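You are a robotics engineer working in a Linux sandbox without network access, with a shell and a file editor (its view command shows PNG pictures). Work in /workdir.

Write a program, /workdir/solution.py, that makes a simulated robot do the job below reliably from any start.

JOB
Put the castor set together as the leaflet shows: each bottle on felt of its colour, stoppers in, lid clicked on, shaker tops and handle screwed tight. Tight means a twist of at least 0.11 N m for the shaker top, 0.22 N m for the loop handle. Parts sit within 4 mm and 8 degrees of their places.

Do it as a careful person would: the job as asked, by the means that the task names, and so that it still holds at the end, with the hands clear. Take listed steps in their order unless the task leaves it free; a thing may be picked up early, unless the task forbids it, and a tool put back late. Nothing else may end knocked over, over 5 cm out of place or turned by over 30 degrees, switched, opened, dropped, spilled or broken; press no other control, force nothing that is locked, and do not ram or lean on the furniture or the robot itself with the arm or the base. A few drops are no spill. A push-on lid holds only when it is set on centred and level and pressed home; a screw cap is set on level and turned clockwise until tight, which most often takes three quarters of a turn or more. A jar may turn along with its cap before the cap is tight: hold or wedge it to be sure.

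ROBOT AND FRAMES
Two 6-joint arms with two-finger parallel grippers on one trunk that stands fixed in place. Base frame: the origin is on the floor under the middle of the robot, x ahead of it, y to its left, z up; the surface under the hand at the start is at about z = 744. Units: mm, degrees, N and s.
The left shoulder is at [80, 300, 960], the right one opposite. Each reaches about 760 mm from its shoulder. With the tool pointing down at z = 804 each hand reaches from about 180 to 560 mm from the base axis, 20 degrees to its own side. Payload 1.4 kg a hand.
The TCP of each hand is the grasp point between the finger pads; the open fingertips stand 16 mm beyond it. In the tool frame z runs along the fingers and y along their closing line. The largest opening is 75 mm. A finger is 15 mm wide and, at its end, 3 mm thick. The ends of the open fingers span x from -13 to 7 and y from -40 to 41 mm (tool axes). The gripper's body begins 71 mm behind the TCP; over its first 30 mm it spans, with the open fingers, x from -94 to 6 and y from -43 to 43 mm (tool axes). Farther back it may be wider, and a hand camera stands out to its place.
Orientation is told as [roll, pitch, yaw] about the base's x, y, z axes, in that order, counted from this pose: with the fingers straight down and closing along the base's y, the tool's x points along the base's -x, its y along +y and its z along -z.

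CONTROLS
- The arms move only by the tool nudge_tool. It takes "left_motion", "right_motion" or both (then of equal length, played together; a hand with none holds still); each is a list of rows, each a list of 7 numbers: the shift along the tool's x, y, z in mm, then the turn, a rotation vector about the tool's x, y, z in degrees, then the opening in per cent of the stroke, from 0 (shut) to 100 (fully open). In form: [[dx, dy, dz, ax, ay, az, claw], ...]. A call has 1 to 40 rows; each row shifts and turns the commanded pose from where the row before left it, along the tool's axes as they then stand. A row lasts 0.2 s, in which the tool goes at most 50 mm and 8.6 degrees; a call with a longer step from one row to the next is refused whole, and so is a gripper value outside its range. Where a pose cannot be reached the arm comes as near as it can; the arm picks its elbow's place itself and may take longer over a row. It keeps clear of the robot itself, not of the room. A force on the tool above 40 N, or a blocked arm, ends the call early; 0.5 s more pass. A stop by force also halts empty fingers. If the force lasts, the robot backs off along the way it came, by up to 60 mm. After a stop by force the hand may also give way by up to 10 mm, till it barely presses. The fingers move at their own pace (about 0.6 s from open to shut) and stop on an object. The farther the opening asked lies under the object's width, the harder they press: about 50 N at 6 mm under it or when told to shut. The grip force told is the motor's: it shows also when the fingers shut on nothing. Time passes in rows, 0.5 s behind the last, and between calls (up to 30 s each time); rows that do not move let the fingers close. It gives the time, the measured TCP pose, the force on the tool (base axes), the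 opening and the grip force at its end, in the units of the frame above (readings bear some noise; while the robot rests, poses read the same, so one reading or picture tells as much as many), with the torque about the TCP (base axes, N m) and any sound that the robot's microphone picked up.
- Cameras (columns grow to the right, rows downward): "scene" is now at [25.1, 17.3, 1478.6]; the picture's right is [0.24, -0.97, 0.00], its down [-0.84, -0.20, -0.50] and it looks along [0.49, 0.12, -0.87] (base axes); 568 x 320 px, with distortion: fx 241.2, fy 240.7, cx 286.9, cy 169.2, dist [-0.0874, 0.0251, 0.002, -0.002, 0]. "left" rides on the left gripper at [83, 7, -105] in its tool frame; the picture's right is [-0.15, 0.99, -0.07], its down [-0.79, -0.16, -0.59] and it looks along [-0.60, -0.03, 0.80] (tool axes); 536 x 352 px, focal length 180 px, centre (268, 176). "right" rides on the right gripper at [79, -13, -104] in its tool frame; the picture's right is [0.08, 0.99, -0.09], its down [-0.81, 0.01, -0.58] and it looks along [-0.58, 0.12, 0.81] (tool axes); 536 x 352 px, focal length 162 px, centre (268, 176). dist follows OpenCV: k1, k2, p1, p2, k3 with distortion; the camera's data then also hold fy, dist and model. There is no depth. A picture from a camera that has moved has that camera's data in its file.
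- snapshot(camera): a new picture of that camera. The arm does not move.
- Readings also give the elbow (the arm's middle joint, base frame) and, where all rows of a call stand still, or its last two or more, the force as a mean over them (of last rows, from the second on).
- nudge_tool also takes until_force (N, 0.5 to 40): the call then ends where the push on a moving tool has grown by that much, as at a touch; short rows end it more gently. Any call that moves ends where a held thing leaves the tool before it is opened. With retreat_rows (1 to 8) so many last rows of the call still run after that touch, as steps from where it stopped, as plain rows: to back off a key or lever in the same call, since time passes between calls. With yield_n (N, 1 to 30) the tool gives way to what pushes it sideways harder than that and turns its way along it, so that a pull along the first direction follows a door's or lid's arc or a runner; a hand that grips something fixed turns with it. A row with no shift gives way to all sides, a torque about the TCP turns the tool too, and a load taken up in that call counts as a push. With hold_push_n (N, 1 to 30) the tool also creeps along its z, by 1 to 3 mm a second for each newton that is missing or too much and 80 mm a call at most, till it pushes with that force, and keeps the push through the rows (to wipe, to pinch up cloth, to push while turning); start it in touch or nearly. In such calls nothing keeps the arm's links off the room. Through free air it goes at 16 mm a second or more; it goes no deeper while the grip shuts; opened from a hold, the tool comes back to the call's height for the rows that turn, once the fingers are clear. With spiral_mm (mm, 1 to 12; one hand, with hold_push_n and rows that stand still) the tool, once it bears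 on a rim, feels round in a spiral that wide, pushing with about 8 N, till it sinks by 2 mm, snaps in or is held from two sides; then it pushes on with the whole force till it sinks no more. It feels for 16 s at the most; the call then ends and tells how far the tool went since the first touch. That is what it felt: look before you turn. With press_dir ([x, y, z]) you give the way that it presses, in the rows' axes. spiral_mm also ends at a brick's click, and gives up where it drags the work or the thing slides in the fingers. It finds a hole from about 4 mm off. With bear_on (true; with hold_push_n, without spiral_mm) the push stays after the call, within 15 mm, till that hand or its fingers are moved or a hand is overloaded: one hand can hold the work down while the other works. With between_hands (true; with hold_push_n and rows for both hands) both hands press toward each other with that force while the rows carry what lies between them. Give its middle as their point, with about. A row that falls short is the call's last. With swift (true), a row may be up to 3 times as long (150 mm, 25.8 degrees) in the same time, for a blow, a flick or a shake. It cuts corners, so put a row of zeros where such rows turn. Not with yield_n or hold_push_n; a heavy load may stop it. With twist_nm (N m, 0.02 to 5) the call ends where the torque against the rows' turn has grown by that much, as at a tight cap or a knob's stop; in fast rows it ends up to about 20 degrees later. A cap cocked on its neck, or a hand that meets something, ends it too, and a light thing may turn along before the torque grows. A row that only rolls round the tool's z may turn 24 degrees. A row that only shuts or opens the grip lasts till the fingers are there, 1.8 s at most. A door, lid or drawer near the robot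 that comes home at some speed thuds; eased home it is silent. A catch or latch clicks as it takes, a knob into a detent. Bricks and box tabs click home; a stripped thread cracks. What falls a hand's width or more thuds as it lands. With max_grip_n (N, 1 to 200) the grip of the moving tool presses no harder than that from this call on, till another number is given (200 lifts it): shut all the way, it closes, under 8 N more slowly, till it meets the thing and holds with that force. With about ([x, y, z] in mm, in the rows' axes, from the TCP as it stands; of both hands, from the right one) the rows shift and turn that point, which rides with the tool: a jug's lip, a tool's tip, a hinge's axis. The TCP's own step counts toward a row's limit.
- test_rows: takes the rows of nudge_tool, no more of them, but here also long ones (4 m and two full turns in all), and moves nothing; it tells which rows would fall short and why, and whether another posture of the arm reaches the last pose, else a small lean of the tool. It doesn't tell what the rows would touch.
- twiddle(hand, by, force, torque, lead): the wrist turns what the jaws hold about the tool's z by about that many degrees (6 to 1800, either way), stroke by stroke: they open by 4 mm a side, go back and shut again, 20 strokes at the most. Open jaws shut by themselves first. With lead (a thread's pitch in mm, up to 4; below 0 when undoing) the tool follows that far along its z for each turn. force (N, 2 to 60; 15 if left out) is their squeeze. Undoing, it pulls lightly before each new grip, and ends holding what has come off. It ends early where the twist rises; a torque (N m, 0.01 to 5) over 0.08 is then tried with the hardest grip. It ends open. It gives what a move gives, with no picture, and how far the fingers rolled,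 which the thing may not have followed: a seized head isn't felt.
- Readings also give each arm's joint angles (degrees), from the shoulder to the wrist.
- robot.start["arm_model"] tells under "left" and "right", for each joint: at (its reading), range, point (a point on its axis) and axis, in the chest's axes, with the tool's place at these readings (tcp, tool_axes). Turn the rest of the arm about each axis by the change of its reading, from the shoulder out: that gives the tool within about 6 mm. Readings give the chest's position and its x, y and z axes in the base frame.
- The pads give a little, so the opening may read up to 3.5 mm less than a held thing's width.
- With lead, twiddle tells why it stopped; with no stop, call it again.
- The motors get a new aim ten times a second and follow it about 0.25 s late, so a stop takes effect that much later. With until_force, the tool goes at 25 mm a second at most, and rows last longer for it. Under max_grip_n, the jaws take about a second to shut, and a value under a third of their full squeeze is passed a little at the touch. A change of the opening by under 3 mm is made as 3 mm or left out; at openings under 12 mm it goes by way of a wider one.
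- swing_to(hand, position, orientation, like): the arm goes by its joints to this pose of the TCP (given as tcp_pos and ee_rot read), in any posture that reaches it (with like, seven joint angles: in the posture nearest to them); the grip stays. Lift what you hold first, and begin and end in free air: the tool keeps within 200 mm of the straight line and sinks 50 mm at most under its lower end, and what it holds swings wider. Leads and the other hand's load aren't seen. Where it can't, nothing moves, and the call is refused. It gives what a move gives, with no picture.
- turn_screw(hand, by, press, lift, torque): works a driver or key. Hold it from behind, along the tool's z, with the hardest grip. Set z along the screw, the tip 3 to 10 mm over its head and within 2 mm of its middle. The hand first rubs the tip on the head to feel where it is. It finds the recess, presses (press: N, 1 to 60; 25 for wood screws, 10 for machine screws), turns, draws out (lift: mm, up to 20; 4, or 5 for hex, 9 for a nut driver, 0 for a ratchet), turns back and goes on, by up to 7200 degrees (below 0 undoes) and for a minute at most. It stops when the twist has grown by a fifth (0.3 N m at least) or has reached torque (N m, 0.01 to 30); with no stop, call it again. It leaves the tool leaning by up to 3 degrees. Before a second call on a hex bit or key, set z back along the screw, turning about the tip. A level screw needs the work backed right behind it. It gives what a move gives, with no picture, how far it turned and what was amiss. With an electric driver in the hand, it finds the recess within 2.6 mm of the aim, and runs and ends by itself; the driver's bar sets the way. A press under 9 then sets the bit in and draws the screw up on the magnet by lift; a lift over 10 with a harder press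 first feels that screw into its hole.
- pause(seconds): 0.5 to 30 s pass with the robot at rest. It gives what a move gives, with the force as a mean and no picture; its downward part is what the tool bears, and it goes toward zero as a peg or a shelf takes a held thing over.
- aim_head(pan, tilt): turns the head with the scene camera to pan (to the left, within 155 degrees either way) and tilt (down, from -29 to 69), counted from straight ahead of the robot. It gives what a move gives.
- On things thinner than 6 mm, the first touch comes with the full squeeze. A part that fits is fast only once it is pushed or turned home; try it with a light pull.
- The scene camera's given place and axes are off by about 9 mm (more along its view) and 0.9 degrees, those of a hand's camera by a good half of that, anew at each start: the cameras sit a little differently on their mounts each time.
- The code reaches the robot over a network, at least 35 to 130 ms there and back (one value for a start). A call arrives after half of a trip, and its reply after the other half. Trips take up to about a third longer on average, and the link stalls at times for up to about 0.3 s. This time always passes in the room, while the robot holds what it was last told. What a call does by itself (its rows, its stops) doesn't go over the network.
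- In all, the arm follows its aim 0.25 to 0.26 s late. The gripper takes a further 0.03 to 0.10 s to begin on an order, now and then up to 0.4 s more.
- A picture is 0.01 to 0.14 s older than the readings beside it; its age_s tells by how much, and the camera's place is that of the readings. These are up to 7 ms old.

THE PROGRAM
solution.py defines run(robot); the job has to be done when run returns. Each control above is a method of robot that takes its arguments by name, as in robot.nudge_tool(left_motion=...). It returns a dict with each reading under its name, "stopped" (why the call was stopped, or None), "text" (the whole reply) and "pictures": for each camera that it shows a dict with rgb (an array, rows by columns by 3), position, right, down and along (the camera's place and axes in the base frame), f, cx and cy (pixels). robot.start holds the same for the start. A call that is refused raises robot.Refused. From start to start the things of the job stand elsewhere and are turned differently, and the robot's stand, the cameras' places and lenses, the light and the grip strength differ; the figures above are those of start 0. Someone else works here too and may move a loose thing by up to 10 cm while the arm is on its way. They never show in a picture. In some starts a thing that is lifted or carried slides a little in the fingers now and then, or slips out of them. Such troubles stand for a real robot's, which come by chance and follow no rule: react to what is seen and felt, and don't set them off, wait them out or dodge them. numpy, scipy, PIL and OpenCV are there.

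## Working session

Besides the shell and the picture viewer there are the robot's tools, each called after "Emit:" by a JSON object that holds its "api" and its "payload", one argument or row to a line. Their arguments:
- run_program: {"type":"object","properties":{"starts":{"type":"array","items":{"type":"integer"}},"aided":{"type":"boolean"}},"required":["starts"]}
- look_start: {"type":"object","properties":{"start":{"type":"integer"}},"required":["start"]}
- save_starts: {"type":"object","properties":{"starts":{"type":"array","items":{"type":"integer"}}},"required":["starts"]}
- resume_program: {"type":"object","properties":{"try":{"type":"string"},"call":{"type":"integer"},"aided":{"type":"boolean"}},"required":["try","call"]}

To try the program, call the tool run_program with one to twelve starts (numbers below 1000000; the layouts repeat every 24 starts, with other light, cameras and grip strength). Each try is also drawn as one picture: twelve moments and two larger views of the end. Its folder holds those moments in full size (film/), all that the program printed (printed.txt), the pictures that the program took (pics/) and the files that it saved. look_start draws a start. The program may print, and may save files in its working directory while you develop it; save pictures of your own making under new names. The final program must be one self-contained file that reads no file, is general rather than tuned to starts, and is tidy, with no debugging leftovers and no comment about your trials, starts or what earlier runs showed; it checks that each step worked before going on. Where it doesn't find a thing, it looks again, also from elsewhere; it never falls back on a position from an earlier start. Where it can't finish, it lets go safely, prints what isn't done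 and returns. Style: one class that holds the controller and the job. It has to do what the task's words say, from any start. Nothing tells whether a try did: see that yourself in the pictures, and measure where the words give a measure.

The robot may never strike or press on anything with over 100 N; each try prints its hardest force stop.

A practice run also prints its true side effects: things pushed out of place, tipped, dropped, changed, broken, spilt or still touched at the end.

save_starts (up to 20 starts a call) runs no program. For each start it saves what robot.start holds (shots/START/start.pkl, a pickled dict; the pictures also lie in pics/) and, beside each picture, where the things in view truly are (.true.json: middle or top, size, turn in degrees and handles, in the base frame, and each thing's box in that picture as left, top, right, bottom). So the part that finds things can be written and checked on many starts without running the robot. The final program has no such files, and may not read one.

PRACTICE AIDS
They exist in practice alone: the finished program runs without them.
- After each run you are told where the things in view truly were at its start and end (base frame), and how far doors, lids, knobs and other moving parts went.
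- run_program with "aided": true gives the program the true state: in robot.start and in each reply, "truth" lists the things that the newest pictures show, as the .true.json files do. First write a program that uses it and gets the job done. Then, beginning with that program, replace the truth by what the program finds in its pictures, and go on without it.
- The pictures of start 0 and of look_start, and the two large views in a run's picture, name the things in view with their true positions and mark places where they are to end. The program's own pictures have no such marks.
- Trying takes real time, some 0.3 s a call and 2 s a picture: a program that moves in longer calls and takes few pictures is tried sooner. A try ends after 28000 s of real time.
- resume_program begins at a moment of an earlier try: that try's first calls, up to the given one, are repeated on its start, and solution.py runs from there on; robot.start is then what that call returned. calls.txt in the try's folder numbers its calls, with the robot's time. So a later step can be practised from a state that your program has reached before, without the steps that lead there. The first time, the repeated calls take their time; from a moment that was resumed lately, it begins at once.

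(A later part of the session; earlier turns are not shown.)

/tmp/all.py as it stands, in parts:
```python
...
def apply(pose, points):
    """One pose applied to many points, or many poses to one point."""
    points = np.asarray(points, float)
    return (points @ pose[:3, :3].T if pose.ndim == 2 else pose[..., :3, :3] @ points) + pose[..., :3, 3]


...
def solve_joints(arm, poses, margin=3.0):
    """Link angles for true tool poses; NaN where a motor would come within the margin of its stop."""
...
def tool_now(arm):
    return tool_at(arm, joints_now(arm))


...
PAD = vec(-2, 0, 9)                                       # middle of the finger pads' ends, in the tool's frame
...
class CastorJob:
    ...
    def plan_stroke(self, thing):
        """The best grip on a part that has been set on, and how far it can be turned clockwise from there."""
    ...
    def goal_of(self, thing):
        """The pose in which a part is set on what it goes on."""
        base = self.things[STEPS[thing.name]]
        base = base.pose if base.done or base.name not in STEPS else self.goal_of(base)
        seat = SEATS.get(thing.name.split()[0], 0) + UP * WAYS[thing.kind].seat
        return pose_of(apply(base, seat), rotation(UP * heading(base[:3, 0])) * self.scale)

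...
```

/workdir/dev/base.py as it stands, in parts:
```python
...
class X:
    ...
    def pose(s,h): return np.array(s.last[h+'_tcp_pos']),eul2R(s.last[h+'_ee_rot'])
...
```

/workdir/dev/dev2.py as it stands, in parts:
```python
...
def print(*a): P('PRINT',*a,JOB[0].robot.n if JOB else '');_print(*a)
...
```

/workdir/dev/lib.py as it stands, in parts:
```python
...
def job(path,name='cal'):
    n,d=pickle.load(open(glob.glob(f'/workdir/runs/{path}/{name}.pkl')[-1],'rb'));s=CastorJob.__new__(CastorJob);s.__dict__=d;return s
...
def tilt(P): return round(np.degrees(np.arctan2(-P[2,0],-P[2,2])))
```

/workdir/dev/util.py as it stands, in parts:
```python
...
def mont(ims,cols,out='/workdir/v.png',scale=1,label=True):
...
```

```bash
cd /workdir && awk '/^# FRAME/,/^# YELLOW/' runs/032_start9/log.txt | cut -c1-180; echo ......; awk '/^# STOPPER 2/,0' runs/032_start9/log.txt | cut -c1-180 | head -50; echo; grep -v '^  ' runs/032_start16/log.txt | head -30
```

```text
# FRAME c115 t 220
STAGE stopper 2 [285. -70.] left 40 40 22.4 cost 4.5 4.1
  fit 121 stopper 2 3 [ 2.2  1.  -1.6] 15 25 e-t [1.3 2.4 3.2] t0 y-52
  held 128 21.4 e-t [1.5 1.6 3.8] t0 y-52
  press 135 [0.3 0.8 1.9] -2,4,2.0:1 -3,6,-2.2:4 -3,5,-2.3:6 -2,4,-2.4:9 21.4
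LOST 141 stopper 2 2 [-2.   7.6 -0.7] 30 31 e-t [1.  1.6 4.3] t0 y-96
PRINT Trying again: the stopper 2 is not where it was. 141
# FRAME c141 t 305
TRUTH off glass stopper 391 [282. -64. 764.] 0 call 144
  fit 152 stand 5 [-1.9 -0.8 -0.   0.   0.  -0. ] 43 0 e-t [-2.9  0.7  4.7] t0 y-99
LOST 152 stopper 2 5 [-4.4  7.1  0.7] 33 0 e-t [-1.4  1.1  5.6] t0 y-96
LOST 152 stopper 2 5 [ 2.3 -3.9  0.5] 5 0 e-t [-89.4  66.7 112.9] t0 y-15
FOUND stopper 2 e-t [-1.4  1.1  5.7] t0 y-96 152
 plan left 20 20 24.5 cost 3.6 3.6
  fit 160 frame 3 [ 0.7 -0.   0.   0.   0.  -0.3] 48 56 e-t [ 3.1 -3.2  4.1] t0 y-143
  held 167 23.2 e-t [ 3.5 -2.5  5.2] t0 y-143
  held 174 23.2 e-t [4.8 1.5 5.1] t0 y-99
  fit 174 stand 3 [ 2.8  1.1 -0.8  0.   0.   0.2] 45 52 e-t [-0.2  1.8  3.9] t0 y-99
  press 191 [ 1.  -0.1  2.4] -1,-0,1.4:-2 -1,-0,1.4:1 -0,-0,1.3:7 23.2
  fit 198 frame 2 [2.5 1.4 0.9 0.  0.  0.3] 41 40 e-t [5.5 1.2 4.5] t0 y-99
  => [-0.3  0.3  1.6] e-t [5.5 1.2 4.5] t0 y-99
# YELLOW BOTTLE c198 t 442
......
# STOPPER 2 c460 t 970
 plan left 20 20 22.4 cost 3.4 4.1
  fit 467 stopper 2 3 [ 1.7 -0.5 -1.1] 28 21 e-t [0.3 0.6 4.6] t0 y-96
  held 473 21.4 e-t [0.2 0.6 5.1] t0 y-96
  held 479 21.4 e-t [-0.1  1.3  4.5] t0 y-73
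  fit 479 red bottle 3 [-0.2  0.5  0.1] 48 50 e-t [-0.8  1.8  3.6] t0 y47
  press 501 [1.2 0.6 0.3] -2,-0,10.4:5 -0,-1,9.9:9 -0,-1,6.8:9 -0,-1,6.7:11 -0,-1,6.4:14 -0,-2,4.3:16 -0,-1,3.0:18 0,-2,2.7:19 0,-2,0.4:19 1,-2,0.7:20 0,-2,0.7:24 -1,-2,-3.7:25 -1,
  fit 508 stopper 2 2 [-0.2  0.3 -0.3] 29 32 e-t [0.2 1.6 3.8] t0 y-72
  => [ 0.  -0.2 -0.4] e-t [0.2 1.6 3.8] t0 y-72
# TOP 1 c508 t 1064
 plan left 20 20 31.6 cost 5.3 4.6
  fit 514 top 1 3 [0.9 0.6 0.2] 48 49 e-t [0.4 3.1 5.4] t0 y28
MOVED [ 0.6  0.2 -1.3] [-0. -0.  0.] 520 30.8 e-t [-1.3  2.1  6. ] t1 y28
  held 526 30.8 e-t [-0.9  2.   6.4] t0 y-22
  fit 526 white shaker 3 [-2.6 -0.6  0.1] 53 58 e-t [-0.3  2.3  3.3] t0 y15
  press 538 [-3.   1.7 -0.5] 6,-4,7.2:9 6,-4,7.3:11 30.8
  press 547 [ 0.  -0.5  0.2] -0,0,1.1:6 -0,0,1.0:7 -0,-0,0.8:7 30.8
  thread 63 e-t [-0.5  1.5  6. ] t0 y-85
  fit 555 top 1 2 [-0.2 -3.2  2.4] 31 33 e-t [ 1.1 -1.3  5.5] t0 y-85
  stroke 571 l 40 142 15 o30 11 11 13 12 14 12 10 rel 125 e-t [ 1.1 -0.3  4.8] t0 y133
  stroke 588 l 40 142 15 o31 13 13 15 11 13 5 10 rel -14 e-t [ 1.1 -0.3  5.1] t1 y-9
  stroke 607 l 40 142 15 o31 12 9 12 13 12 13 12 rel -152 e-t [0.1 0.7 5.4] t0 y-151
  stroke 626 l 40 142 15 o31 14 20 16 11 16 7 10 rel 69 e-t [0.1 0.7 5.7] t0 y67
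  stroke 645 l 40 142 15 o31 15 13 16 13 10 12 9 rel -71 e-t [1.1 0.7 6. ] t0 y-75
  stroke 664 l 30 135 15 o31 12 9 11 11 13 9 rel 156 e-t [1.1 0.7 5.4] t0 y150
  stroke 680 l 30 135 15 o31 6 18 9 11 8 12 9 rel 25 e-t [1.1 0.7 5.7] t0 y16
PRINT Trying again: the fingers missed the top 1. 693
# TOP 1 c696 t 1460
PRINT Trying again: the fingers missed the top 1. 706
# TOP 1 c709 t 1482
PRINT Trying again: the fingers missed the top 1. 720
# TOP 1 c723 t 1505
PRINT Trying again: the fingers missed the top 1. 731
# TOP 1 c734 t 1522
PRINT Trying again: the fingers missed the top 1. 742
# TOP 1 c745 t 1540
PRINT Trying again: the fingers missed the top 1. 751
# TOP 1 c754 t 1555
PRINT Trying again: the fingers missed the top 1. 762
# TOP 1 c765 t 1573
PRINT Trying again: the fingers missed the top 1. 775
# TOP 1 c778 t 1594
PRINT Trying again: the fingers missed the top 1. 784
PRINT Giving up: the top 1 could not be put in its place. 787
PRINT Not done: top 1, top 2, lid, handle. 788

TRUTH off glass stopper 350 [ 564. -153.  768.] 0 call 117
stock 108.0 732.6 ['stopper 2']
# FRAME c180 t 425
 plan right 40 40 25.9 cost 4.3 4.2
# YELLOW BOTTLE c219 t 539
 plan left 10 10 21.6 cost 3.3 3.3
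# RED BOTTLE c259 t 636
 plan left 10 10 21.6 cost 3.4 3.3
# BLUE JAR c299 t 720
 plan left 10 10 32.4 cost 3.6 3.3
# WHITE SHAKER c339 t 805
 plan left 10 10 25.9 cost 3.4 3.3
# GREEN SHAKER c379 t 886
 plan left 20 20 25.9 cost 3.5 3.4
# STOPPER 1 c417 t 971
 plan left 20 20 23.8 cost 3.6 4.0
# STOPPER 2 c464 t 1059
LOST 475 stopper 2 5 [-0.9 -0.9 -1.5] 6 0 e-t [-63.6 -30.2   1. ] t1 y63
LOST 508 stopper 2 21 [-0.9 -1.1 -1.6] 5 0 e-t [-63.6 -30.3   0.9] t1 y63
FOUND stopper 2 e-t [187.8  96.6 -24.4] t0 y54 508
PRINT Trying again: no grip brings the stopper 2 to its place. 508
# STOPPER 2 c508 t 1166
PRINT Trying again: no grip brings the stopper 2 to its place. 508
# STOPPER 2 c508 t 1166
PRINT Trying again: no grip brings the stopper 2 to its place. 508
# STOPPER 2 c508 t 1166
PRINT Trying again: no grip brings the stopper 2 to its place. 508
# STOPPER 2 c508 t 1166
PRINT Trying again: no grip brings the stopper 2 to its place. 508
# STOPPER 2 c508 t 1166
```

```bash
cd /workdir && ls runs/032_start9 | head -40; ls runs/032_start9/pics | wc -l; sed -n '664,712p' runs/032_start9/calls.txt | cut -c1-220; cat dev/lib.py
```

```text
c115.pkl
c141.pkl
c198.pkl
c239.pkl
c282.pkl
c327.pkl
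c368.pkl
c410.pkl
c460.pkl
c508.pkl
c696.pkl
c709.pkl
c723.pkl
c734.pkl
c745.pkl
c754.pkl
c765.pkl
c778.pkl
calls.txt
film
film.png
log.txt
pics
printed.txt
solution.py
views.pkl
302
664 1393.0 s nudge_tool
665 1394.0 s nudge_tool
666 1395.1 s nudge_tool
667 1397.5 s nudge_tool
668 1407.1 s nudge_tool
669 1409.1 s nudge_tool
670 1411.1 s nudge_tool
671 1411.8 s nudge_tool
672 1413.5 s nudge_tool
673 1414.7 s nudge_tool
674 1416.7 s nudge_tool
675 1418.6 s nudge_tool
676 1420.1 s nudge_tool
677 1422.0 s nudge_tool
678 1424.0 s nudge_tool
679 1426.0 s nudge_tool
680 1427.4 s nudge_tool
681 1428.3 s nudge_tool
682 1429.5 s nudge_tool
683 1431.9 s nudge_tool
684 1441.5 s nudge_tool
685 1443.5 s nudge_tool
686 1445.5 s nudge_tool
687 1447.4 s nudge_tool
688 1449.2 s nudge_tool
689 1451.0 s nudge_tool
690 1452.7 s nudge_tool
691 1453.6 s nudge_tool
692 1455.0 s nudge_tool
693 1456.1 s nudge_tool
694 1456.9 s nudge_tool
695 1458.1 s nudge_tool
696 1460.4 s nudge_tool
697 1463.1 s nudge_tool
698 1464.9 s nudge_tool
699 1466.7 s nudge_tool
700 1468.6 s nudge_tool
701 1470.4 s nudge_tool
702 1472.2 s nudge_tool
703 1474.0 s nudge_tool
704 1474.7 s nudge_tool
705 1475.9 s nudge_tool
706 1477.2 s nudge_tool
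707 1478.0 s nudge_tool
708 1479.2 s nudge_tool
709 1481.6 s nudge_tool
710 1484.0 s nudge_tool
711 1485.9 s nudge_tool
712 1487.7 s nudge_tool
from util import *
import time,os
_src=''.join(open(f).read() for f in sorted(glob.glob('/workdir/src/[a-y]_*.py')));open('/tmp/all.py','w').write(_src);exec(compile(_src,'/tmp/all.py','exec'))
np.set_printoptions(suppress=True,linewidth=200,precision=2)
def plane(v,o,ex,ey,xr,yr,px,grid=10,gam=.8):
    X,Y=np.meshgrid(np.arange(xr[0],xr[1],1/px),np.arange(yr[1],yr[0],-1/px))
    uv=project(v,o+X[...,None]*ex+Y[...,None]*ey).astype(np.float32)
    im=(255*(cv2.remap(v.rgb,uv,None,cv2.INTER_CUBIC)/255)**gam).astype(np.uint8)
    if grid:
      for x in np.arange(-300,300,grid):
        for y in np.arange(-300,300,grid): cv2.circle(im,(int(round((x-xr[0])*px)),int(round((yr[1]-y)*px))),1,(0,255,255) if x%50 and y%50 else (255,0,255),-1)
    return im
def side(v,o,s,xr,yr,px,grid=10):
    d=unit((o-v.pose[:3,3])*[1,1,0]);return plane(v,o,np.cross(d,UP)*s,UP*s,xr,yr,px,grid)
def overlay(v,items,size=300,pad=12,others=()):
    P=[project(v,outline(v,sh,po,[h for t in others for h in hulls_of(v,t.shape.pieces,t.pose)])[0]) for sh,po in items]
    A=np.vstack(P)
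    if len(A)==0: return np.zeros((size,size,3),np.uint8)
    c=(A.max(0)+A.min(0))/2;k=size/(np.ptp(A,axis=0).max()+2*pad)
    sg=-1 if v.arm else 1
    im=cv2.warpAffine(v.rgb,np.c_[np.eye(2)*k*sg,size/2-sg*k*c],(size,size),flags=cv2.INTER_CUBIC);im=(255*(im/255)**.8).astype(np.uint8)
    for p,col in zip(P,[(0,255,255),(255,0,255),(255,255,0),(0,255,0)]*5):
        u=np.clip(np.round((p-c)*k*sg+size/2).astype(int),0,size-2);im[u[:,1],u[:,0]]=col;im[u[:,1],u[:,0]+1]=col
    return im
sys.path.insert(0,'/workdir');from tr import truth
NAMES={'castor stand':'stand','bottle frame':'frame','red vinegar bottle':'red','yellow oil bottle':'yellow','green pepper shaker':'green','white salt shaker':'white','blue mustard jar':'blue','glass stopper':'stopper','shaker top':'top','mustard lid':'lid','loop handle':'handle','stopper holder':'holder'}
KIND=dict(red='bottle',yellow='bottle',green='shaker',white='shaker',blue='jar')
def job(path,name='cal'):
    n,d=pickle.load(open(glob.glob(f'/workdir/runs/{path}/{name}.pkl')[-1],'rb'));s=CastorJob.__new__(CastorJob);s.__dict__=d;return s
SV=(1,3,10,15,2,5,7,14,20,22,23)
def sv(k):
    s=CastorJob.__new__(CastorJob);s.__dict__=pickle.load(open(f'/workdir/dev/sv/{k}.pkl','rb'));return s
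def merged(V,pose,ex,ey,o,xr,yr,px,n=5,grid=10):
    o=apply(pose,o);return np.mean([plane(v,o,pose[:3,:3]@ex,pose[:3,:3]@ey,xr,yr,px,grid) for v in best_views(V,o,n)],0).astype(np.uint8)
def seen(run):
    out=[];f=open(f'/workdir/runs/{run}/views.pkl','rb')
    while True:
        try: v=pickle.load(f)
        except EOFError: return {v.n:v for v in out}
        v.rgb=cv2.imdecode(v.rgb,1);v.arm=True;v.edges={};v.clear=(~paint(v,hulls_of(v,hand_pieces(v.opening),v.tool),3)).astype(np.float32);out.append(v)
def show(v,names,size=300,pad=12):
    return overlay(v,[(SHAPES[PARTS[n]],v.tool@v.grip if v.held==n else v.poses[n]) for n in names],size,pad)
def tilt(P): return round(np.degrees(np.arctan2(-P[2,0],-P[2,2])))
```

```bash
cd /workdir && cat src/a_geom.py src/b_arm.py
```

```text
"""Assembles the castor set: frame, five bottles, stoppers, shaker tops, lid and handle.

The arms are first calibrated from their own hand cameras.  Every part is then located by
fitting its outline to several pictures, and every step is checked before the next begins.
Lengths are in mm and angles in degrees; part dimensions are given for a set of scale 1.
"""
import contextlib
import functools
import itertools
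from types import SimpleNamespace as Record

import cv2
import numpy as np
from numpy.linalg import inv as inverse
from scipy import ndimage, sparse
from scipy.linalg import block_diag
from scipy.optimize import linear_sum_assignment
from scipy.sparse.csgraph import connected_components, dijkstra
from scipy.spatial import ConvexHull, cKDTree
from scipy.spatial.transform import Rotation

HANDS = ("left", "right")
SIDE = {"left": 1.0, "right": -1.0}
OTHER = {"left": "right", "right": "left"}
UP = np.array([0.0, 0.0, 1.0])
TOOL_DOWN = np.diag([-1.0, 1.0, -1.0])


# ---------------------------------------------------------------- geometry

def vec(*values):
    return np.array(values, float)


def length(v):
    return np.linalg.norm(v, axis=-1)


def unit(v):
    return v / np.maximum(length(v), 1e-9)[..., None]


def wrap(angle, period=360.0):
    return (angle + period / 2) % period - period / 2


def heading(v):
    return np.degrees(np.arctan2(v[..., 1], v[..., 0]))


def bearing(angle):
    """Level unit vector(s) at the given heading."""
    a = np.radians(angle)
    return np.stack([np.cos(a), np.sin(a), np.zeros_like(a)], -1)


def rotation(turn):
    turn = np.radians(np.asarray(turn, float))
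    angle, cross = length(turn)[..., None, None], skew(unit(turn))
    return np.eye(3) + np.sin(angle) * cross + (1 - np.cos(angle)) * (cross @ cross)


def turn_of(matrix):
    axis = vec(matrix[2, 1] - matrix[1, 2], matrix[0, 2] - matrix[2, 0], matrix[1, 0] - matrix[0, 1])
    return unit(axis) * np.degrees(np.arctan2(length(axis), np.trace(matrix) - 1))


def turn_between(a, b):
    """The shortest turn that takes direction a to direction b."""
    axis = np.cross(a, b)
    return unit(axis) * np.degrees(np.arctan2(length(axis), a @ b))


def tool_axes(azimuth, tilt, roll=0.0):
    """Fingers down, then leaning by tilt so that they point towards the azimuth."""
    return (rotation(np.multiply.outer(azimuth, UP)) @ rotation(np.multiply.outer(tilt, [0, -1, 0]))
            @ TOOL_DOWN @ rotation([roll, 0, 0]))


def skew(v):
    m = np.zeros(v.shape[:-1] + (3, 3))
    m[..., 0, 1], m[..., 0, 2], m[..., 1, 2] = -v[..., 2], v[..., 1], -v[..., 0]
    return m - np.swapaxes(m, -1, -2)


def pose_of(position, axes=np.eye(3)):
    pose = np.zeros(np.broadcast_shapes(np.shape(position)[:-1], np.shape(axes)[:-2]) + (4, 4))
    pose[..., :3, :3], pose[..., :3, 3], pose[..., 3, 3] = axes, position, 1
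    return pose


def apply(pose, points):
    """One pose applied to many points, or many poses to one point."""
    points = np.asarray(points, float)
    return (points @ pose[:3, :3].T if pose.ndim == 2 else pose[..., :3, :3] @ points) + pose[..., :3, 3]


def shifted(pose, shift):
    return pose_of(shift) @ pose


def turned(pose, turn, about):
    r = rotation(turn)
    return pose_of(about - r @ about, r) @ pose


def blend(a, b, share):
    turn, share = turn_of(b[:3, :3] @ inverse(a[:3, :3])), np.asarray(share)[..., None]
    return pose_of(a[:3, 3] + share * (b[:3, 3] - a[:3, 3]), rotation(turn * share) @ a[:3, :3])


def orthonormal(axes):
    u, _, vt = np.linalg.svd(axes)
    return u @ vt


# ---------------------------------------------------------------- arm model

JOINTS = [0, 1, 3, 4, 5, 6]
STRAIGHT_AHEAD = vec(0, 0, 90, 0, 90, 0)
FULL_OPENING = 75.0
STIFFNESS = np.radians(vec(80, 80, 80, 10, 10, 10))     # N m per degree of lag
FRICTION = vec(0.42, 0.5, 0.6, 1.1, 1.0, 0.85)         # lag of a sliding joint ...
FRICTION_PER_NM = vec(0.1, 0.125, 0.1, 0.4, 0.5, 0.5)   # ... and how it grows with the load
HOLDING_LEAD = 0.55                                     # share of it that keeps a resting joint's play taken up
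PRESSING_LEAD = vec(0.55, 1, 0.8, 0.4, 0.55, 0.55)      # shares that make the stiff joints give way first
AIM_NOISE = vec(0.55, 0.55, 0.55, 0.1, 0.1, 0.1)        # scatter of the tool's aim from call to call
RUN_UP = vec(0.5, 0.7, 1.0, 1.0, 0.7, 0.7)              # the least step that surely makes a joint slide
PITCH_JOINTS = vec(0, 1, 1, 1, 0, 0) > 0
SWING = vec(1, 1, 0.9, 0.8, 0.7, 0.6)                   # how much a degree of each joint counts in a way's length
PARKED = vec(-35, -25, 85, 75, 90, 0)
DETOURS = [(40, 0), (90, 0), (150, 0), (40, 25), (90, 50), (150, 60), (200, 90), (120, 150)]   # up and inwards
TABLE_LEEWAY = 5.0                                      # the table's height is better known than other obstacles
# Calibration vector: joint zeros, flex per N m and backlash, then the camera's and the base's offsets.
JOINT_ERRORS, CAM_SHIFT, CAM_TURN, BASE_SHIFT, BASE_TURN = (
    slice(0, 18), slice(18, 21), slice(21, 24), slice(24, 27), slice(27, 30))
CAL_PRIOR = np.r_[np.zeros(6), 0.07, 0.05, 0.05, 0.3, 0.3, 0.3, 0.13, 0.12, 0.12, 0.11, 0.1, 0.06, np.zeros(12)]
CAL_SIGMA = np.r_[0.01, 1, 1, 3, 2, 2, 0.03, 0.03, 0.03, 0.12, 0.12, 0.12, np.full(6, 0.05),
                  3.5, 3.5, 3.5, 0.35, 0.35, 0.35, 20, 20, 20, 2, 2, 2]


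def read_pose(reading, hand):
    axes = Rotation.from_euler("xyz", reading[hand + "_ee_rot"], degrees=True).as_matrix()
    return pose_of(reading[hand + "_tcp_pos"], axes @ TOOL_DOWN)


def make_arm(start, hand):
    model, chest = start["arm_model"][hand], np.array(start["chest position"])
    angles = np.array(model["at"])[JOINTS]
    arm = Record(
        hand=hand, reference=angles, limits=np.array(model["range"], float)[JOINTS],
        axes=unit(np.array(model["axis"])[JOINTS]), points=np.array(model["point"])[JOINTS] + chest,
        tool=pose_of(np.array(model["tcp"]) + chest, orthonormal(np.array(model["tool_axes"]).T)),
        mount=inverse(read_pose(start, hand)) @ told_pose(start["pictures"][hand]), cal=CAL_PRIOR.copy(),
        motors=angles.copy(), aim=angles.copy(), way=np.ones(6),
        lags=np.r_[FRICTION, np.zeros(7)], lag_doubt=np.diag(np.r_[np.full(12, 0.2 ** 2), 0]),
        opening=start[hand + "_grip_width"], claw=FULL_OPENING, held=None, grip=None)
    arm.command = arm.tool
    arm.tool, arm.points, arm.axes = chain(arm, STRAIGHT_AHEAD)
    arm.reference = STRAIGHT_AHEAD
    arm.limits[2, 0] = 24                                 # the elbow stays bent
    return arm


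def chain(arm, q):
    """Tool pose, and a point and the direction of each joint axis."""
    turns = rotation((q - arm.reference)[..., None] * arm.axes)
    r, t, points, axes = np.broadcast_to(np.eye(3), q.shape[:-1] + (3, 3)), np.zeros(3), [], []
    for j in range(6):
        points.append(r @ arm.points[j] + t)
        axes.append(r @ arm.axes[j])
        r = r @ turns[..., j, :, :]
        t = points[j] - r @ arm.points[j]
    return pose_of(t, r) @ arm.tool, np.stack(points, -2), np.stack(axes, -2)


def jacobian(points, axes, at):
    """Shift (mm) and turn (degrees) at a point for one degree of each joint."""
    return np.vstack([np.radians(skew(axes) @ (at - points)[..., None])[..., 0].T, axes.T])


def solve_joints(arm, poses, margin=3.0):
    """Link angles for true tool poses; NaN where a motor would come within the margin of its stop."""
    motion = inverse(arm_base(arm)) @ poses @ inverse(arm.tool)
    centre = vec(*arm.points[4, :2], arm.points[5, 2])
    wrist = apply(motion, centre) - arm.points[0]
    axes = rotation(-heading(wrist)[..., None] * UP) @ motion[..., :3, :3]
    pitch = np.arctan2(-axes[..., 2, 0], axes[..., 0, 0])
    yaw, roll = np.arcsin(np.clip(axes[..., 1, 0], -1, 1)), np.arctan2(-axes[..., 1, 2], axes[..., 1, 1])
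    # In the arm's upright plane, as complex numbers: outwards and down.
    shoulder, upper, fore, last = np.diff(np.vstack([arm.points[:4], centre]) @ [1, 0, -1j])
    span = length(wrist[..., :2]) - 1j * wrist[..., 2] - shoulder - last * np.exp(1j * pitch)
    cosine = (abs(span) ** 2 - abs(upper) ** 2 - abs(fore) ** 2) / (2 * abs(upper * fore))
    elbow = np.arccos(np.clip(cosine, -1, 1)) - np.angle(fore / upper)
    lean = np.angle(span) - np.angle(upper + fore * np.exp(1j * elbow))
    q = np.stack([np.radians(heading(wrist)), lean, elbow, pitch - lean - elbow, yaw, roll], -1)
    q = STRAIGHT_AHEAD + wrap(np.degrees(q)) * np.sign(arm.axes.sum(1))
    room = np.minimum(q - arm.cal[:6] - arm.limits[:, 0], arm.limits[:, 1] - q + arm.cal[:6])
    return np.where(room.min(-1, keepdims=True) > margin, q, np.nan)


def read_motors(arm, reading):
    """Motor angles, refined by the tool position, which is told more finely."""
    q = np.array(reading[arm.hand + "_joint angles"])[JOINTS]
    now, points, axes = chain(arm, q)
    told = read_pose(reading, arm.hand)
    weights = vec(0.4, 0.4, 0.4, 1, 1, 1)
    error = np.r_[told[:3, 3] - now[:3, 3], turn_of(told[:3, :3] @ now[:3, :3].T)] * weights
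    jac = jacobian(points, axes, now[:3, 3]) * weights[:, None]
    return q + np.linalg.solve(jac.T @ jac + np.eye(6), jac.T @ error)


def holding_torque(arm, q):
    """Torque (N m) with which each motor carries the arm's weight."""
    tool, p, axes = chain(arm, q)
    links = [(1.3, (p[1] + p[2]) / 2), (1.0, (p[2] + p[3]) / 2), (0.47, 0.3 * p[3] + 0.7 * p[4]),
             (0.4, p[5]), (0.7, apply(tool, [-35, 0, -95]))]
    torque = np.zeros(6)
    for j, (mass, centre) in enumerate(links, 2):
        lever = centre - p[:j]
        torque[:j] += 9.81e-3 * mass * (axes[:j, 0] * lever[:, 1] - axes[:j, 1] * lever[:, 0])
    return torque


def joint_error_basis(arm, motors, lag):
    """Maps the joint part of the calibration vector to link angle minus motor angle."""
    torque = holding_torque(arm, motors) + STIFFNESS * lag
    return np.hstack([np.eye(6), -np.diag(torque), -np.diag(np.tanh(torque / 0.08))])


def link_angles(arm, motors, lag):
    return motors + joint_error_basis(arm, motors, lag) @ arm.cal[JOINT_ERRORS]


def camera_mount(arm):
    return pose_of(arm.mount[:3, 3] + arm.cal[CAM_SHIFT], rotation(arm.cal[CAM_TURN]) @ arm.mount[:3, :3])


def arm_base(arm):
    """Takes the arm model's frame to the frame of the table."""
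    return shifted(turned(np.eye(4), arm.cal[BASE_TURN], arm.points[0]), arm.cal[BASE_SHIFT])


def joints_now(arm):
    return link_angles(arm, arm.motors, arm.aim - arm.motors)


def tool_at(arm, q):
    return arm_base(arm) @ chain(arm, q)[0]


def tool_now(arm):
    return tool_at(arm, joints_now(arm))


def tool_jacobian(arm, q, local=(0, 0, 0)):
    tool, points, axes = chain(arm, q)
    turn = arm_base(arm)[:3, :3]
    return block_diag(turn, turn) @ jacobian(points, axes, apply(tool, local))


def friction(arm, q):
    return arm.lags[:6] + FRICTION_PER_NM * np.abs(holding_torque(arm, q))


def push_lag(arm, q, force, local=(0, 0, 0)):
    """The lag with which the motors exert a force at a point of the tool."""
    return tool_jacobian(arm, q, local)[:3].T @ np.degrees(force) / 1000 / STIFFNESS


def weight_lag(arm, q):
    return push_lag(arm, q, UP, apply(arm.grip, UP * arm.held.shape.height / 2)) if arm.held else np.zeros(6)


def resting_lag(arm, q):
    return arm.lags[6:12] + arm.lags[12] * weight_lag(arm, q)


def expect_weight(arm, weight):
    arm.lag_doubt[12], arm.lag_doubt[:, 12] = 0, 0
    arm.lags[12], arm.lag_doubt[12, 12] = weight, (0.4 * weight) ** 2


def learn_lags(arm, slid):
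    """Kalman update of friction, bias and held weight from the joints that have just slid freely."""
    q = joints_now(arm)
    spread = np.linalg.pinv(tool_jacobian(arm, q)) * AIM_NOISE
    noise = (spread @ spread.T + 0.06 ** 2 * np.eye(6))[slid][:, slid]
    model = np.c_[np.diag(arm.way), np.eye(6), weight_lag(arm, q)][slid]
    surprise = (arm.aim - arm.motors - arm.way * friction(arm, q) - resting_lag(arm, q))[slid]
    weight = inverse(model @ arm.lag_doubt @ model.T + noise)
    if surprise @ weight @ surprise < 80:
        gain = arm.lag_doubt @ model.T @ weight
        arm.lags += gain @ surprise
        arm.lag_doubt -= gain @ model @ arm.lag_doubt
    arm.lag_doubt[6:12, 6:12] += 0.02 ** 2 * np.eye(6)


def aim_for(arm, q, lead):
    """The motors' aim that holds the links at q while leading them by so many degrees."""
    lag = lead + resting_lag(arm, q)
    return 2 * q - link_angles(arm, q, lag) + lag


def eased(rows):
    """Shares of a way that start and end gently."""
    t = np.linspace(0, 1, int(rows) + 3)[1:]
    return t - 0.12 * np.sin(2 * np.pi * t)


def run_up(jac):
    """A small step of all joints that lowers the tool a little and hardly moves it sideways."""
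    steps = box(*[(1, -1)] * 6) * RUN_UP
    steps = steps[steps[:, 0] > 0]
    shifts = [(steps * group) @ jac[:3].T for group in (PITCH_JOINTS, ~PITCH_JOINTS)]
    return steps[sum(length(shift[:, :2]) + 3 * np.maximum(shift[:, 2], 0) for shift in shifts).argmin()]


def finger_thickness(z):
    return np.interp(z, [-57, 16], [24, 3])


def finger_back(z):
    return np.interp(z, [-56, -49, -32, 16], [-93, -68, -42, -8])


def hand_pieces(opening):
    """Convex pieces of the fingers and the gripper's body, in the tool's frame."""
    fingers = [np.array([(x, side * (opening / 2 + y), z) for z in levels
                         for x in (7, finger_back(z)) for y in (0, finger_thickness(z))])
               for side in (1, -1) for levels in ((16, -32), (-32, -57, -72))]
    return fingers + [np.array(list(itertools.product((7, -94), (-50, 50), (-68, -130))), float)]


def gripper_balls(opening):
    """Balls (x, y, z, radius) in the tool's frame that cover the gripper."""
    balls = [(x, y, -86, 24) for x in (-75, -45, -12) for y in (-34, 0, 34)] + [(-44, 0, -115, 34), (-44, 0, -165, 45)]
    for z in (14.5, 9, 3, -4, -13, -24, -37, -52, -63):
        r = finger_thickness(z) / 2
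        for x in np.linspace(7 - r, finger_back(z) + r, int((7 - finger_back(z)) / (r + 4)) + 1):
            balls += [(x, side * (opening / 2 + r), z, r) for side in (1, -1)]
    return np.array(balls)


def arm_balls(arm, path, opening, cargo=()):
    """Centres (for each set of link angles) and radii of the balls that cover forearm, hand, camera and cargo."""
    tool, points, _ = chain(arm, path)
    camera = apply(camera_mount(arm), [0, 0, -12])
    bracket = np.c_[np.linspace([0, 0, -122], camera, 5), [10, 10, 10, 10, 21]]
    balls = np.vstack([gripper_balls(opening), bracket, *cargo])
    centres = balls[:, :3] @ np.swapaxes(tool[:, :3, :3], 1, 2) + tool[:, None, :3, 3]
    links = np.array([[0, 0, 1], [0, 1, 0], [0.3, 0.7, 0], [0.6, 0.4, 0], [1, 0, 0]]) @ points[:, 2:5]
    return apply(arm_base(arm), np.concatenate([centres, links], 1)), np.r_[balls[:, 3], np.full(5, 52)]


def cargo_of(arm):
    if arm.held is None:
        return ()
    shape = arm.held.shape
    points = apply(arm.grip, thinned(shape.skin, max(shape.height, 2 * shape.radius) / 9))
    return np.c_[points, np.full(len(points), 2)]
```

```bash
cd /workdir && ls runs/032_start9/pics | tail -70 | tr '\n' ' '; ls runs/032_start9/film; cat dev/util.py | head -30; cat runs/032_start9/pics/$(ls runs/032_start9/pics | grep json | tail -1) | head -c 600
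```

```text
418_left.json 418_left.png 420_left.json 420_left.png 427_left.json 427_left.png 429_left.json 429_left.png 432_left.json 432_left.png 434_left.json 434_left.png 456_left.json 456_left.png 458_left.json 458_left.png 461_right.json 461_right.png 463_right.json 463_right.png 465_right.json 465_right.png 475_right.json 475_right.png 477_right.json 477_right.png 479_right.json 479_right.png 481_right.json 481_right.png 508_right.json 508_right.png 510_right.json 510_right.png 513_left.json 513_left.png 515_left.json 515_left.png 517_left.json 517_left.png 523_left.json 523_left.png 526_left.json 526_left.png 528_left.json 528_left.png 530_left.json 530_left.png 557_left.json 557_left.png 559_left.json 559_left.png 562_left.json 562_left.png 564_left.json 564_left.png 566_left.json 566_left.png 572_left.json 572_left.png 574_left.json 574_left.png 576_left.json 576_left.png 578_left.json 578_left.png 606_left.json 606_left.png 608_left.json 608_left.png 00_0s.png
01_39s.png
02_94s.png
03_151s.png
04_220s.png
05_352s.png
06_559s.png
07_779s.png
08_960s.png
09_1127s.png
10_1385s.png
11_1615s.png
import pickle,cv2,numpy as np,glob,sys
sys.path.insert(0,'/workdir/dev')
def load(n):
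    d=sorted(glob.glob(f'/workdir/runs/{n:03d}_*'))[0]
    return pickle.load(open(d+'/log.pkl','rb'))
def mont(ims,cols,out='/workdir/v.png',scale=1,label=True):
    h=max(i.shape[0] for i in ims);w=max(i.shape[1] for i in ims)
    o=[]
    for k,i in enumerate(ims):
        c=np.zeros((h,w,3),np.uint8);c[:i.shape[0],:i.shape[1]]=i if i.ndim==3 else i[...,None]
        if scale!=1:c=cv2.resize(c,None,fx=scale,fy=scale,interpolation=cv2.INTER_CUBIC if scale>1 else cv2.INTER_AREA)
        if label: cv2.putText(c,str(k if label is True else label[k]),(3,14),0,0.5,(255,255,0),1)
        o.append(c)
    while len(o)%cols:o.append(o[0]*0)
    cv2.imwrite(out,np.vstack([np.hstack(o[r:r+cols]) for r in range(0,len(o),cols)])[...,::-1])
def scat(sets,xr,yr,title='',W=300,H=220,gx=.5,gy=.5):
    im=np.full((H,W,3),255,np.uint8)
    f=lambda x,y:(int((x-xr[0])/(xr[1]-xr[0])*W),int(H-(y-yr[0])/(yr[1]-yr[0])*H))
    for x in np.arange(np.ceil(xr[0]/gx)*gx,xr[1],gx): cv2.line(im,f(x,yr[0]),f(x,yr[1]),(90,)*3 if abs(x)<1e-6 else (215,)*3)
    for y in np.arange(np.ceil(yr[0]/gy)*gy,yr[1],gy): cv2.line(im,f(xr[0],y),f(xr[1],y),(90,)*3 if abs(y)<1e-6 else (215,)*3)
    for (xs,ys),c in zip(sets,[(255,0,0),(0,0,255),(255,150,0),(0,170,0),(0,0,0),(200,0,200)]*9):
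        for x,y in zip(xs,ys): cv2.circle(im,f(x,y),2,c,-1)
    cv2.rectangle(im,(0,0),(W-1,H-1),(0,0,0));cv2.putText(im,title,(3,14),0,.45,(0,0,0));return im
{"position": [471.1, -12.7, 1040.4], "right": [0.4958, -0.8684, -0.0064], "down": [-0.8492, -0.4863, 0.2055], "along": [-0.1816, -0.0965, -0.9786], "f": 186.4, "cx": 268.0, "cy": 176.0, "age_s": 0.025}
```

```bash
cd /workdir/dev && export OPENBLAS_NUM_THREADS=1 && cat > t.py <<'E'
from lib import *
ims=[cv2.imread(f'/workdir/runs/032_start9/film/{n}.png')[...,::-1] for n in('10_1385s','11_1615s')]
print(ims[0].shape)
s=job('032_start9','c696');t=s.things['top 1']
print(s.scale,s.table,t.pose[:3,3],s.things['white shaker'].pose[:3,3],s.goal_of(t)[:3,3])
p=s.plan_stroke(t);print(p.arm.hand,p.turn,p.tool,solve_joints(p.arm,p.tool),tilt(p.tool),apply(p.tool,PAD))
a=s.arms['left'];print(a.lags,tool_now(a),a.opening)
for c in(709,723,734): 
    s=job('032_start9','c%d'%c);a=s.arms['left'];print(a.lags,a.opening,apply(tool_now(a),PAD))
h,w=ims[0].shape[:2]
mont([i[int(h*.2):int(h*.65),int(w*.4):int(w*.7)] for i in ims],2,scale=3)
E
python3 t.py
```

```text
(400, 640, 3)
1.0198753635163262 745.9851452085416 [499.07  20.74 846.01] [496.72  23.31 761.37] [496.72  23.31 848.37]
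left 135.0 [[ -0.73  -0.54   0.42 493.82]
 [ -0.47   0.84   0.27  17.37]
 [ -0.5    0.    -0.87 866.44]
 [  0.     0.     0.     1.  ]] [ 37.9   54.42  53.64  62.65 117.49  68.64] 30 [499.07  20.74 859.64]
[ 0.38  0.11  0.22  1.14  1.03  0.76 -0.06 -0.44  0.54 -0.33 -0.22 -0.06  0.  ] [[ -0.71  -0.54   0.45 482.76]
 [ -0.47   0.84   0.25   1.62]
 [ -0.52  -0.04  -0.86 932.53]
 [  0.     0.     0.     1.  ]] 59.3
[ 0.42  0.34  0.27  1.05  1.03  0.82 -0.03 -0.96  0.69 -0.38 -0.21  0.    0.  ] 59.1 [480.35   5.08 902.57]
[ 0.41  0.45  0.33  0.97  1.04  0.82 -0.03 -0.96  0.85 -0.39 -0.2   0.03  0.  ] 59.3 [477.85  -0.39 904.21]
[ 0.42  0.49  0.46  0.99  1.04  0.8   0.04 -1.01  0.75 -0.22 -0.19  0.1   0.  ] 59.3 [475.98   6.34 893.75]
```

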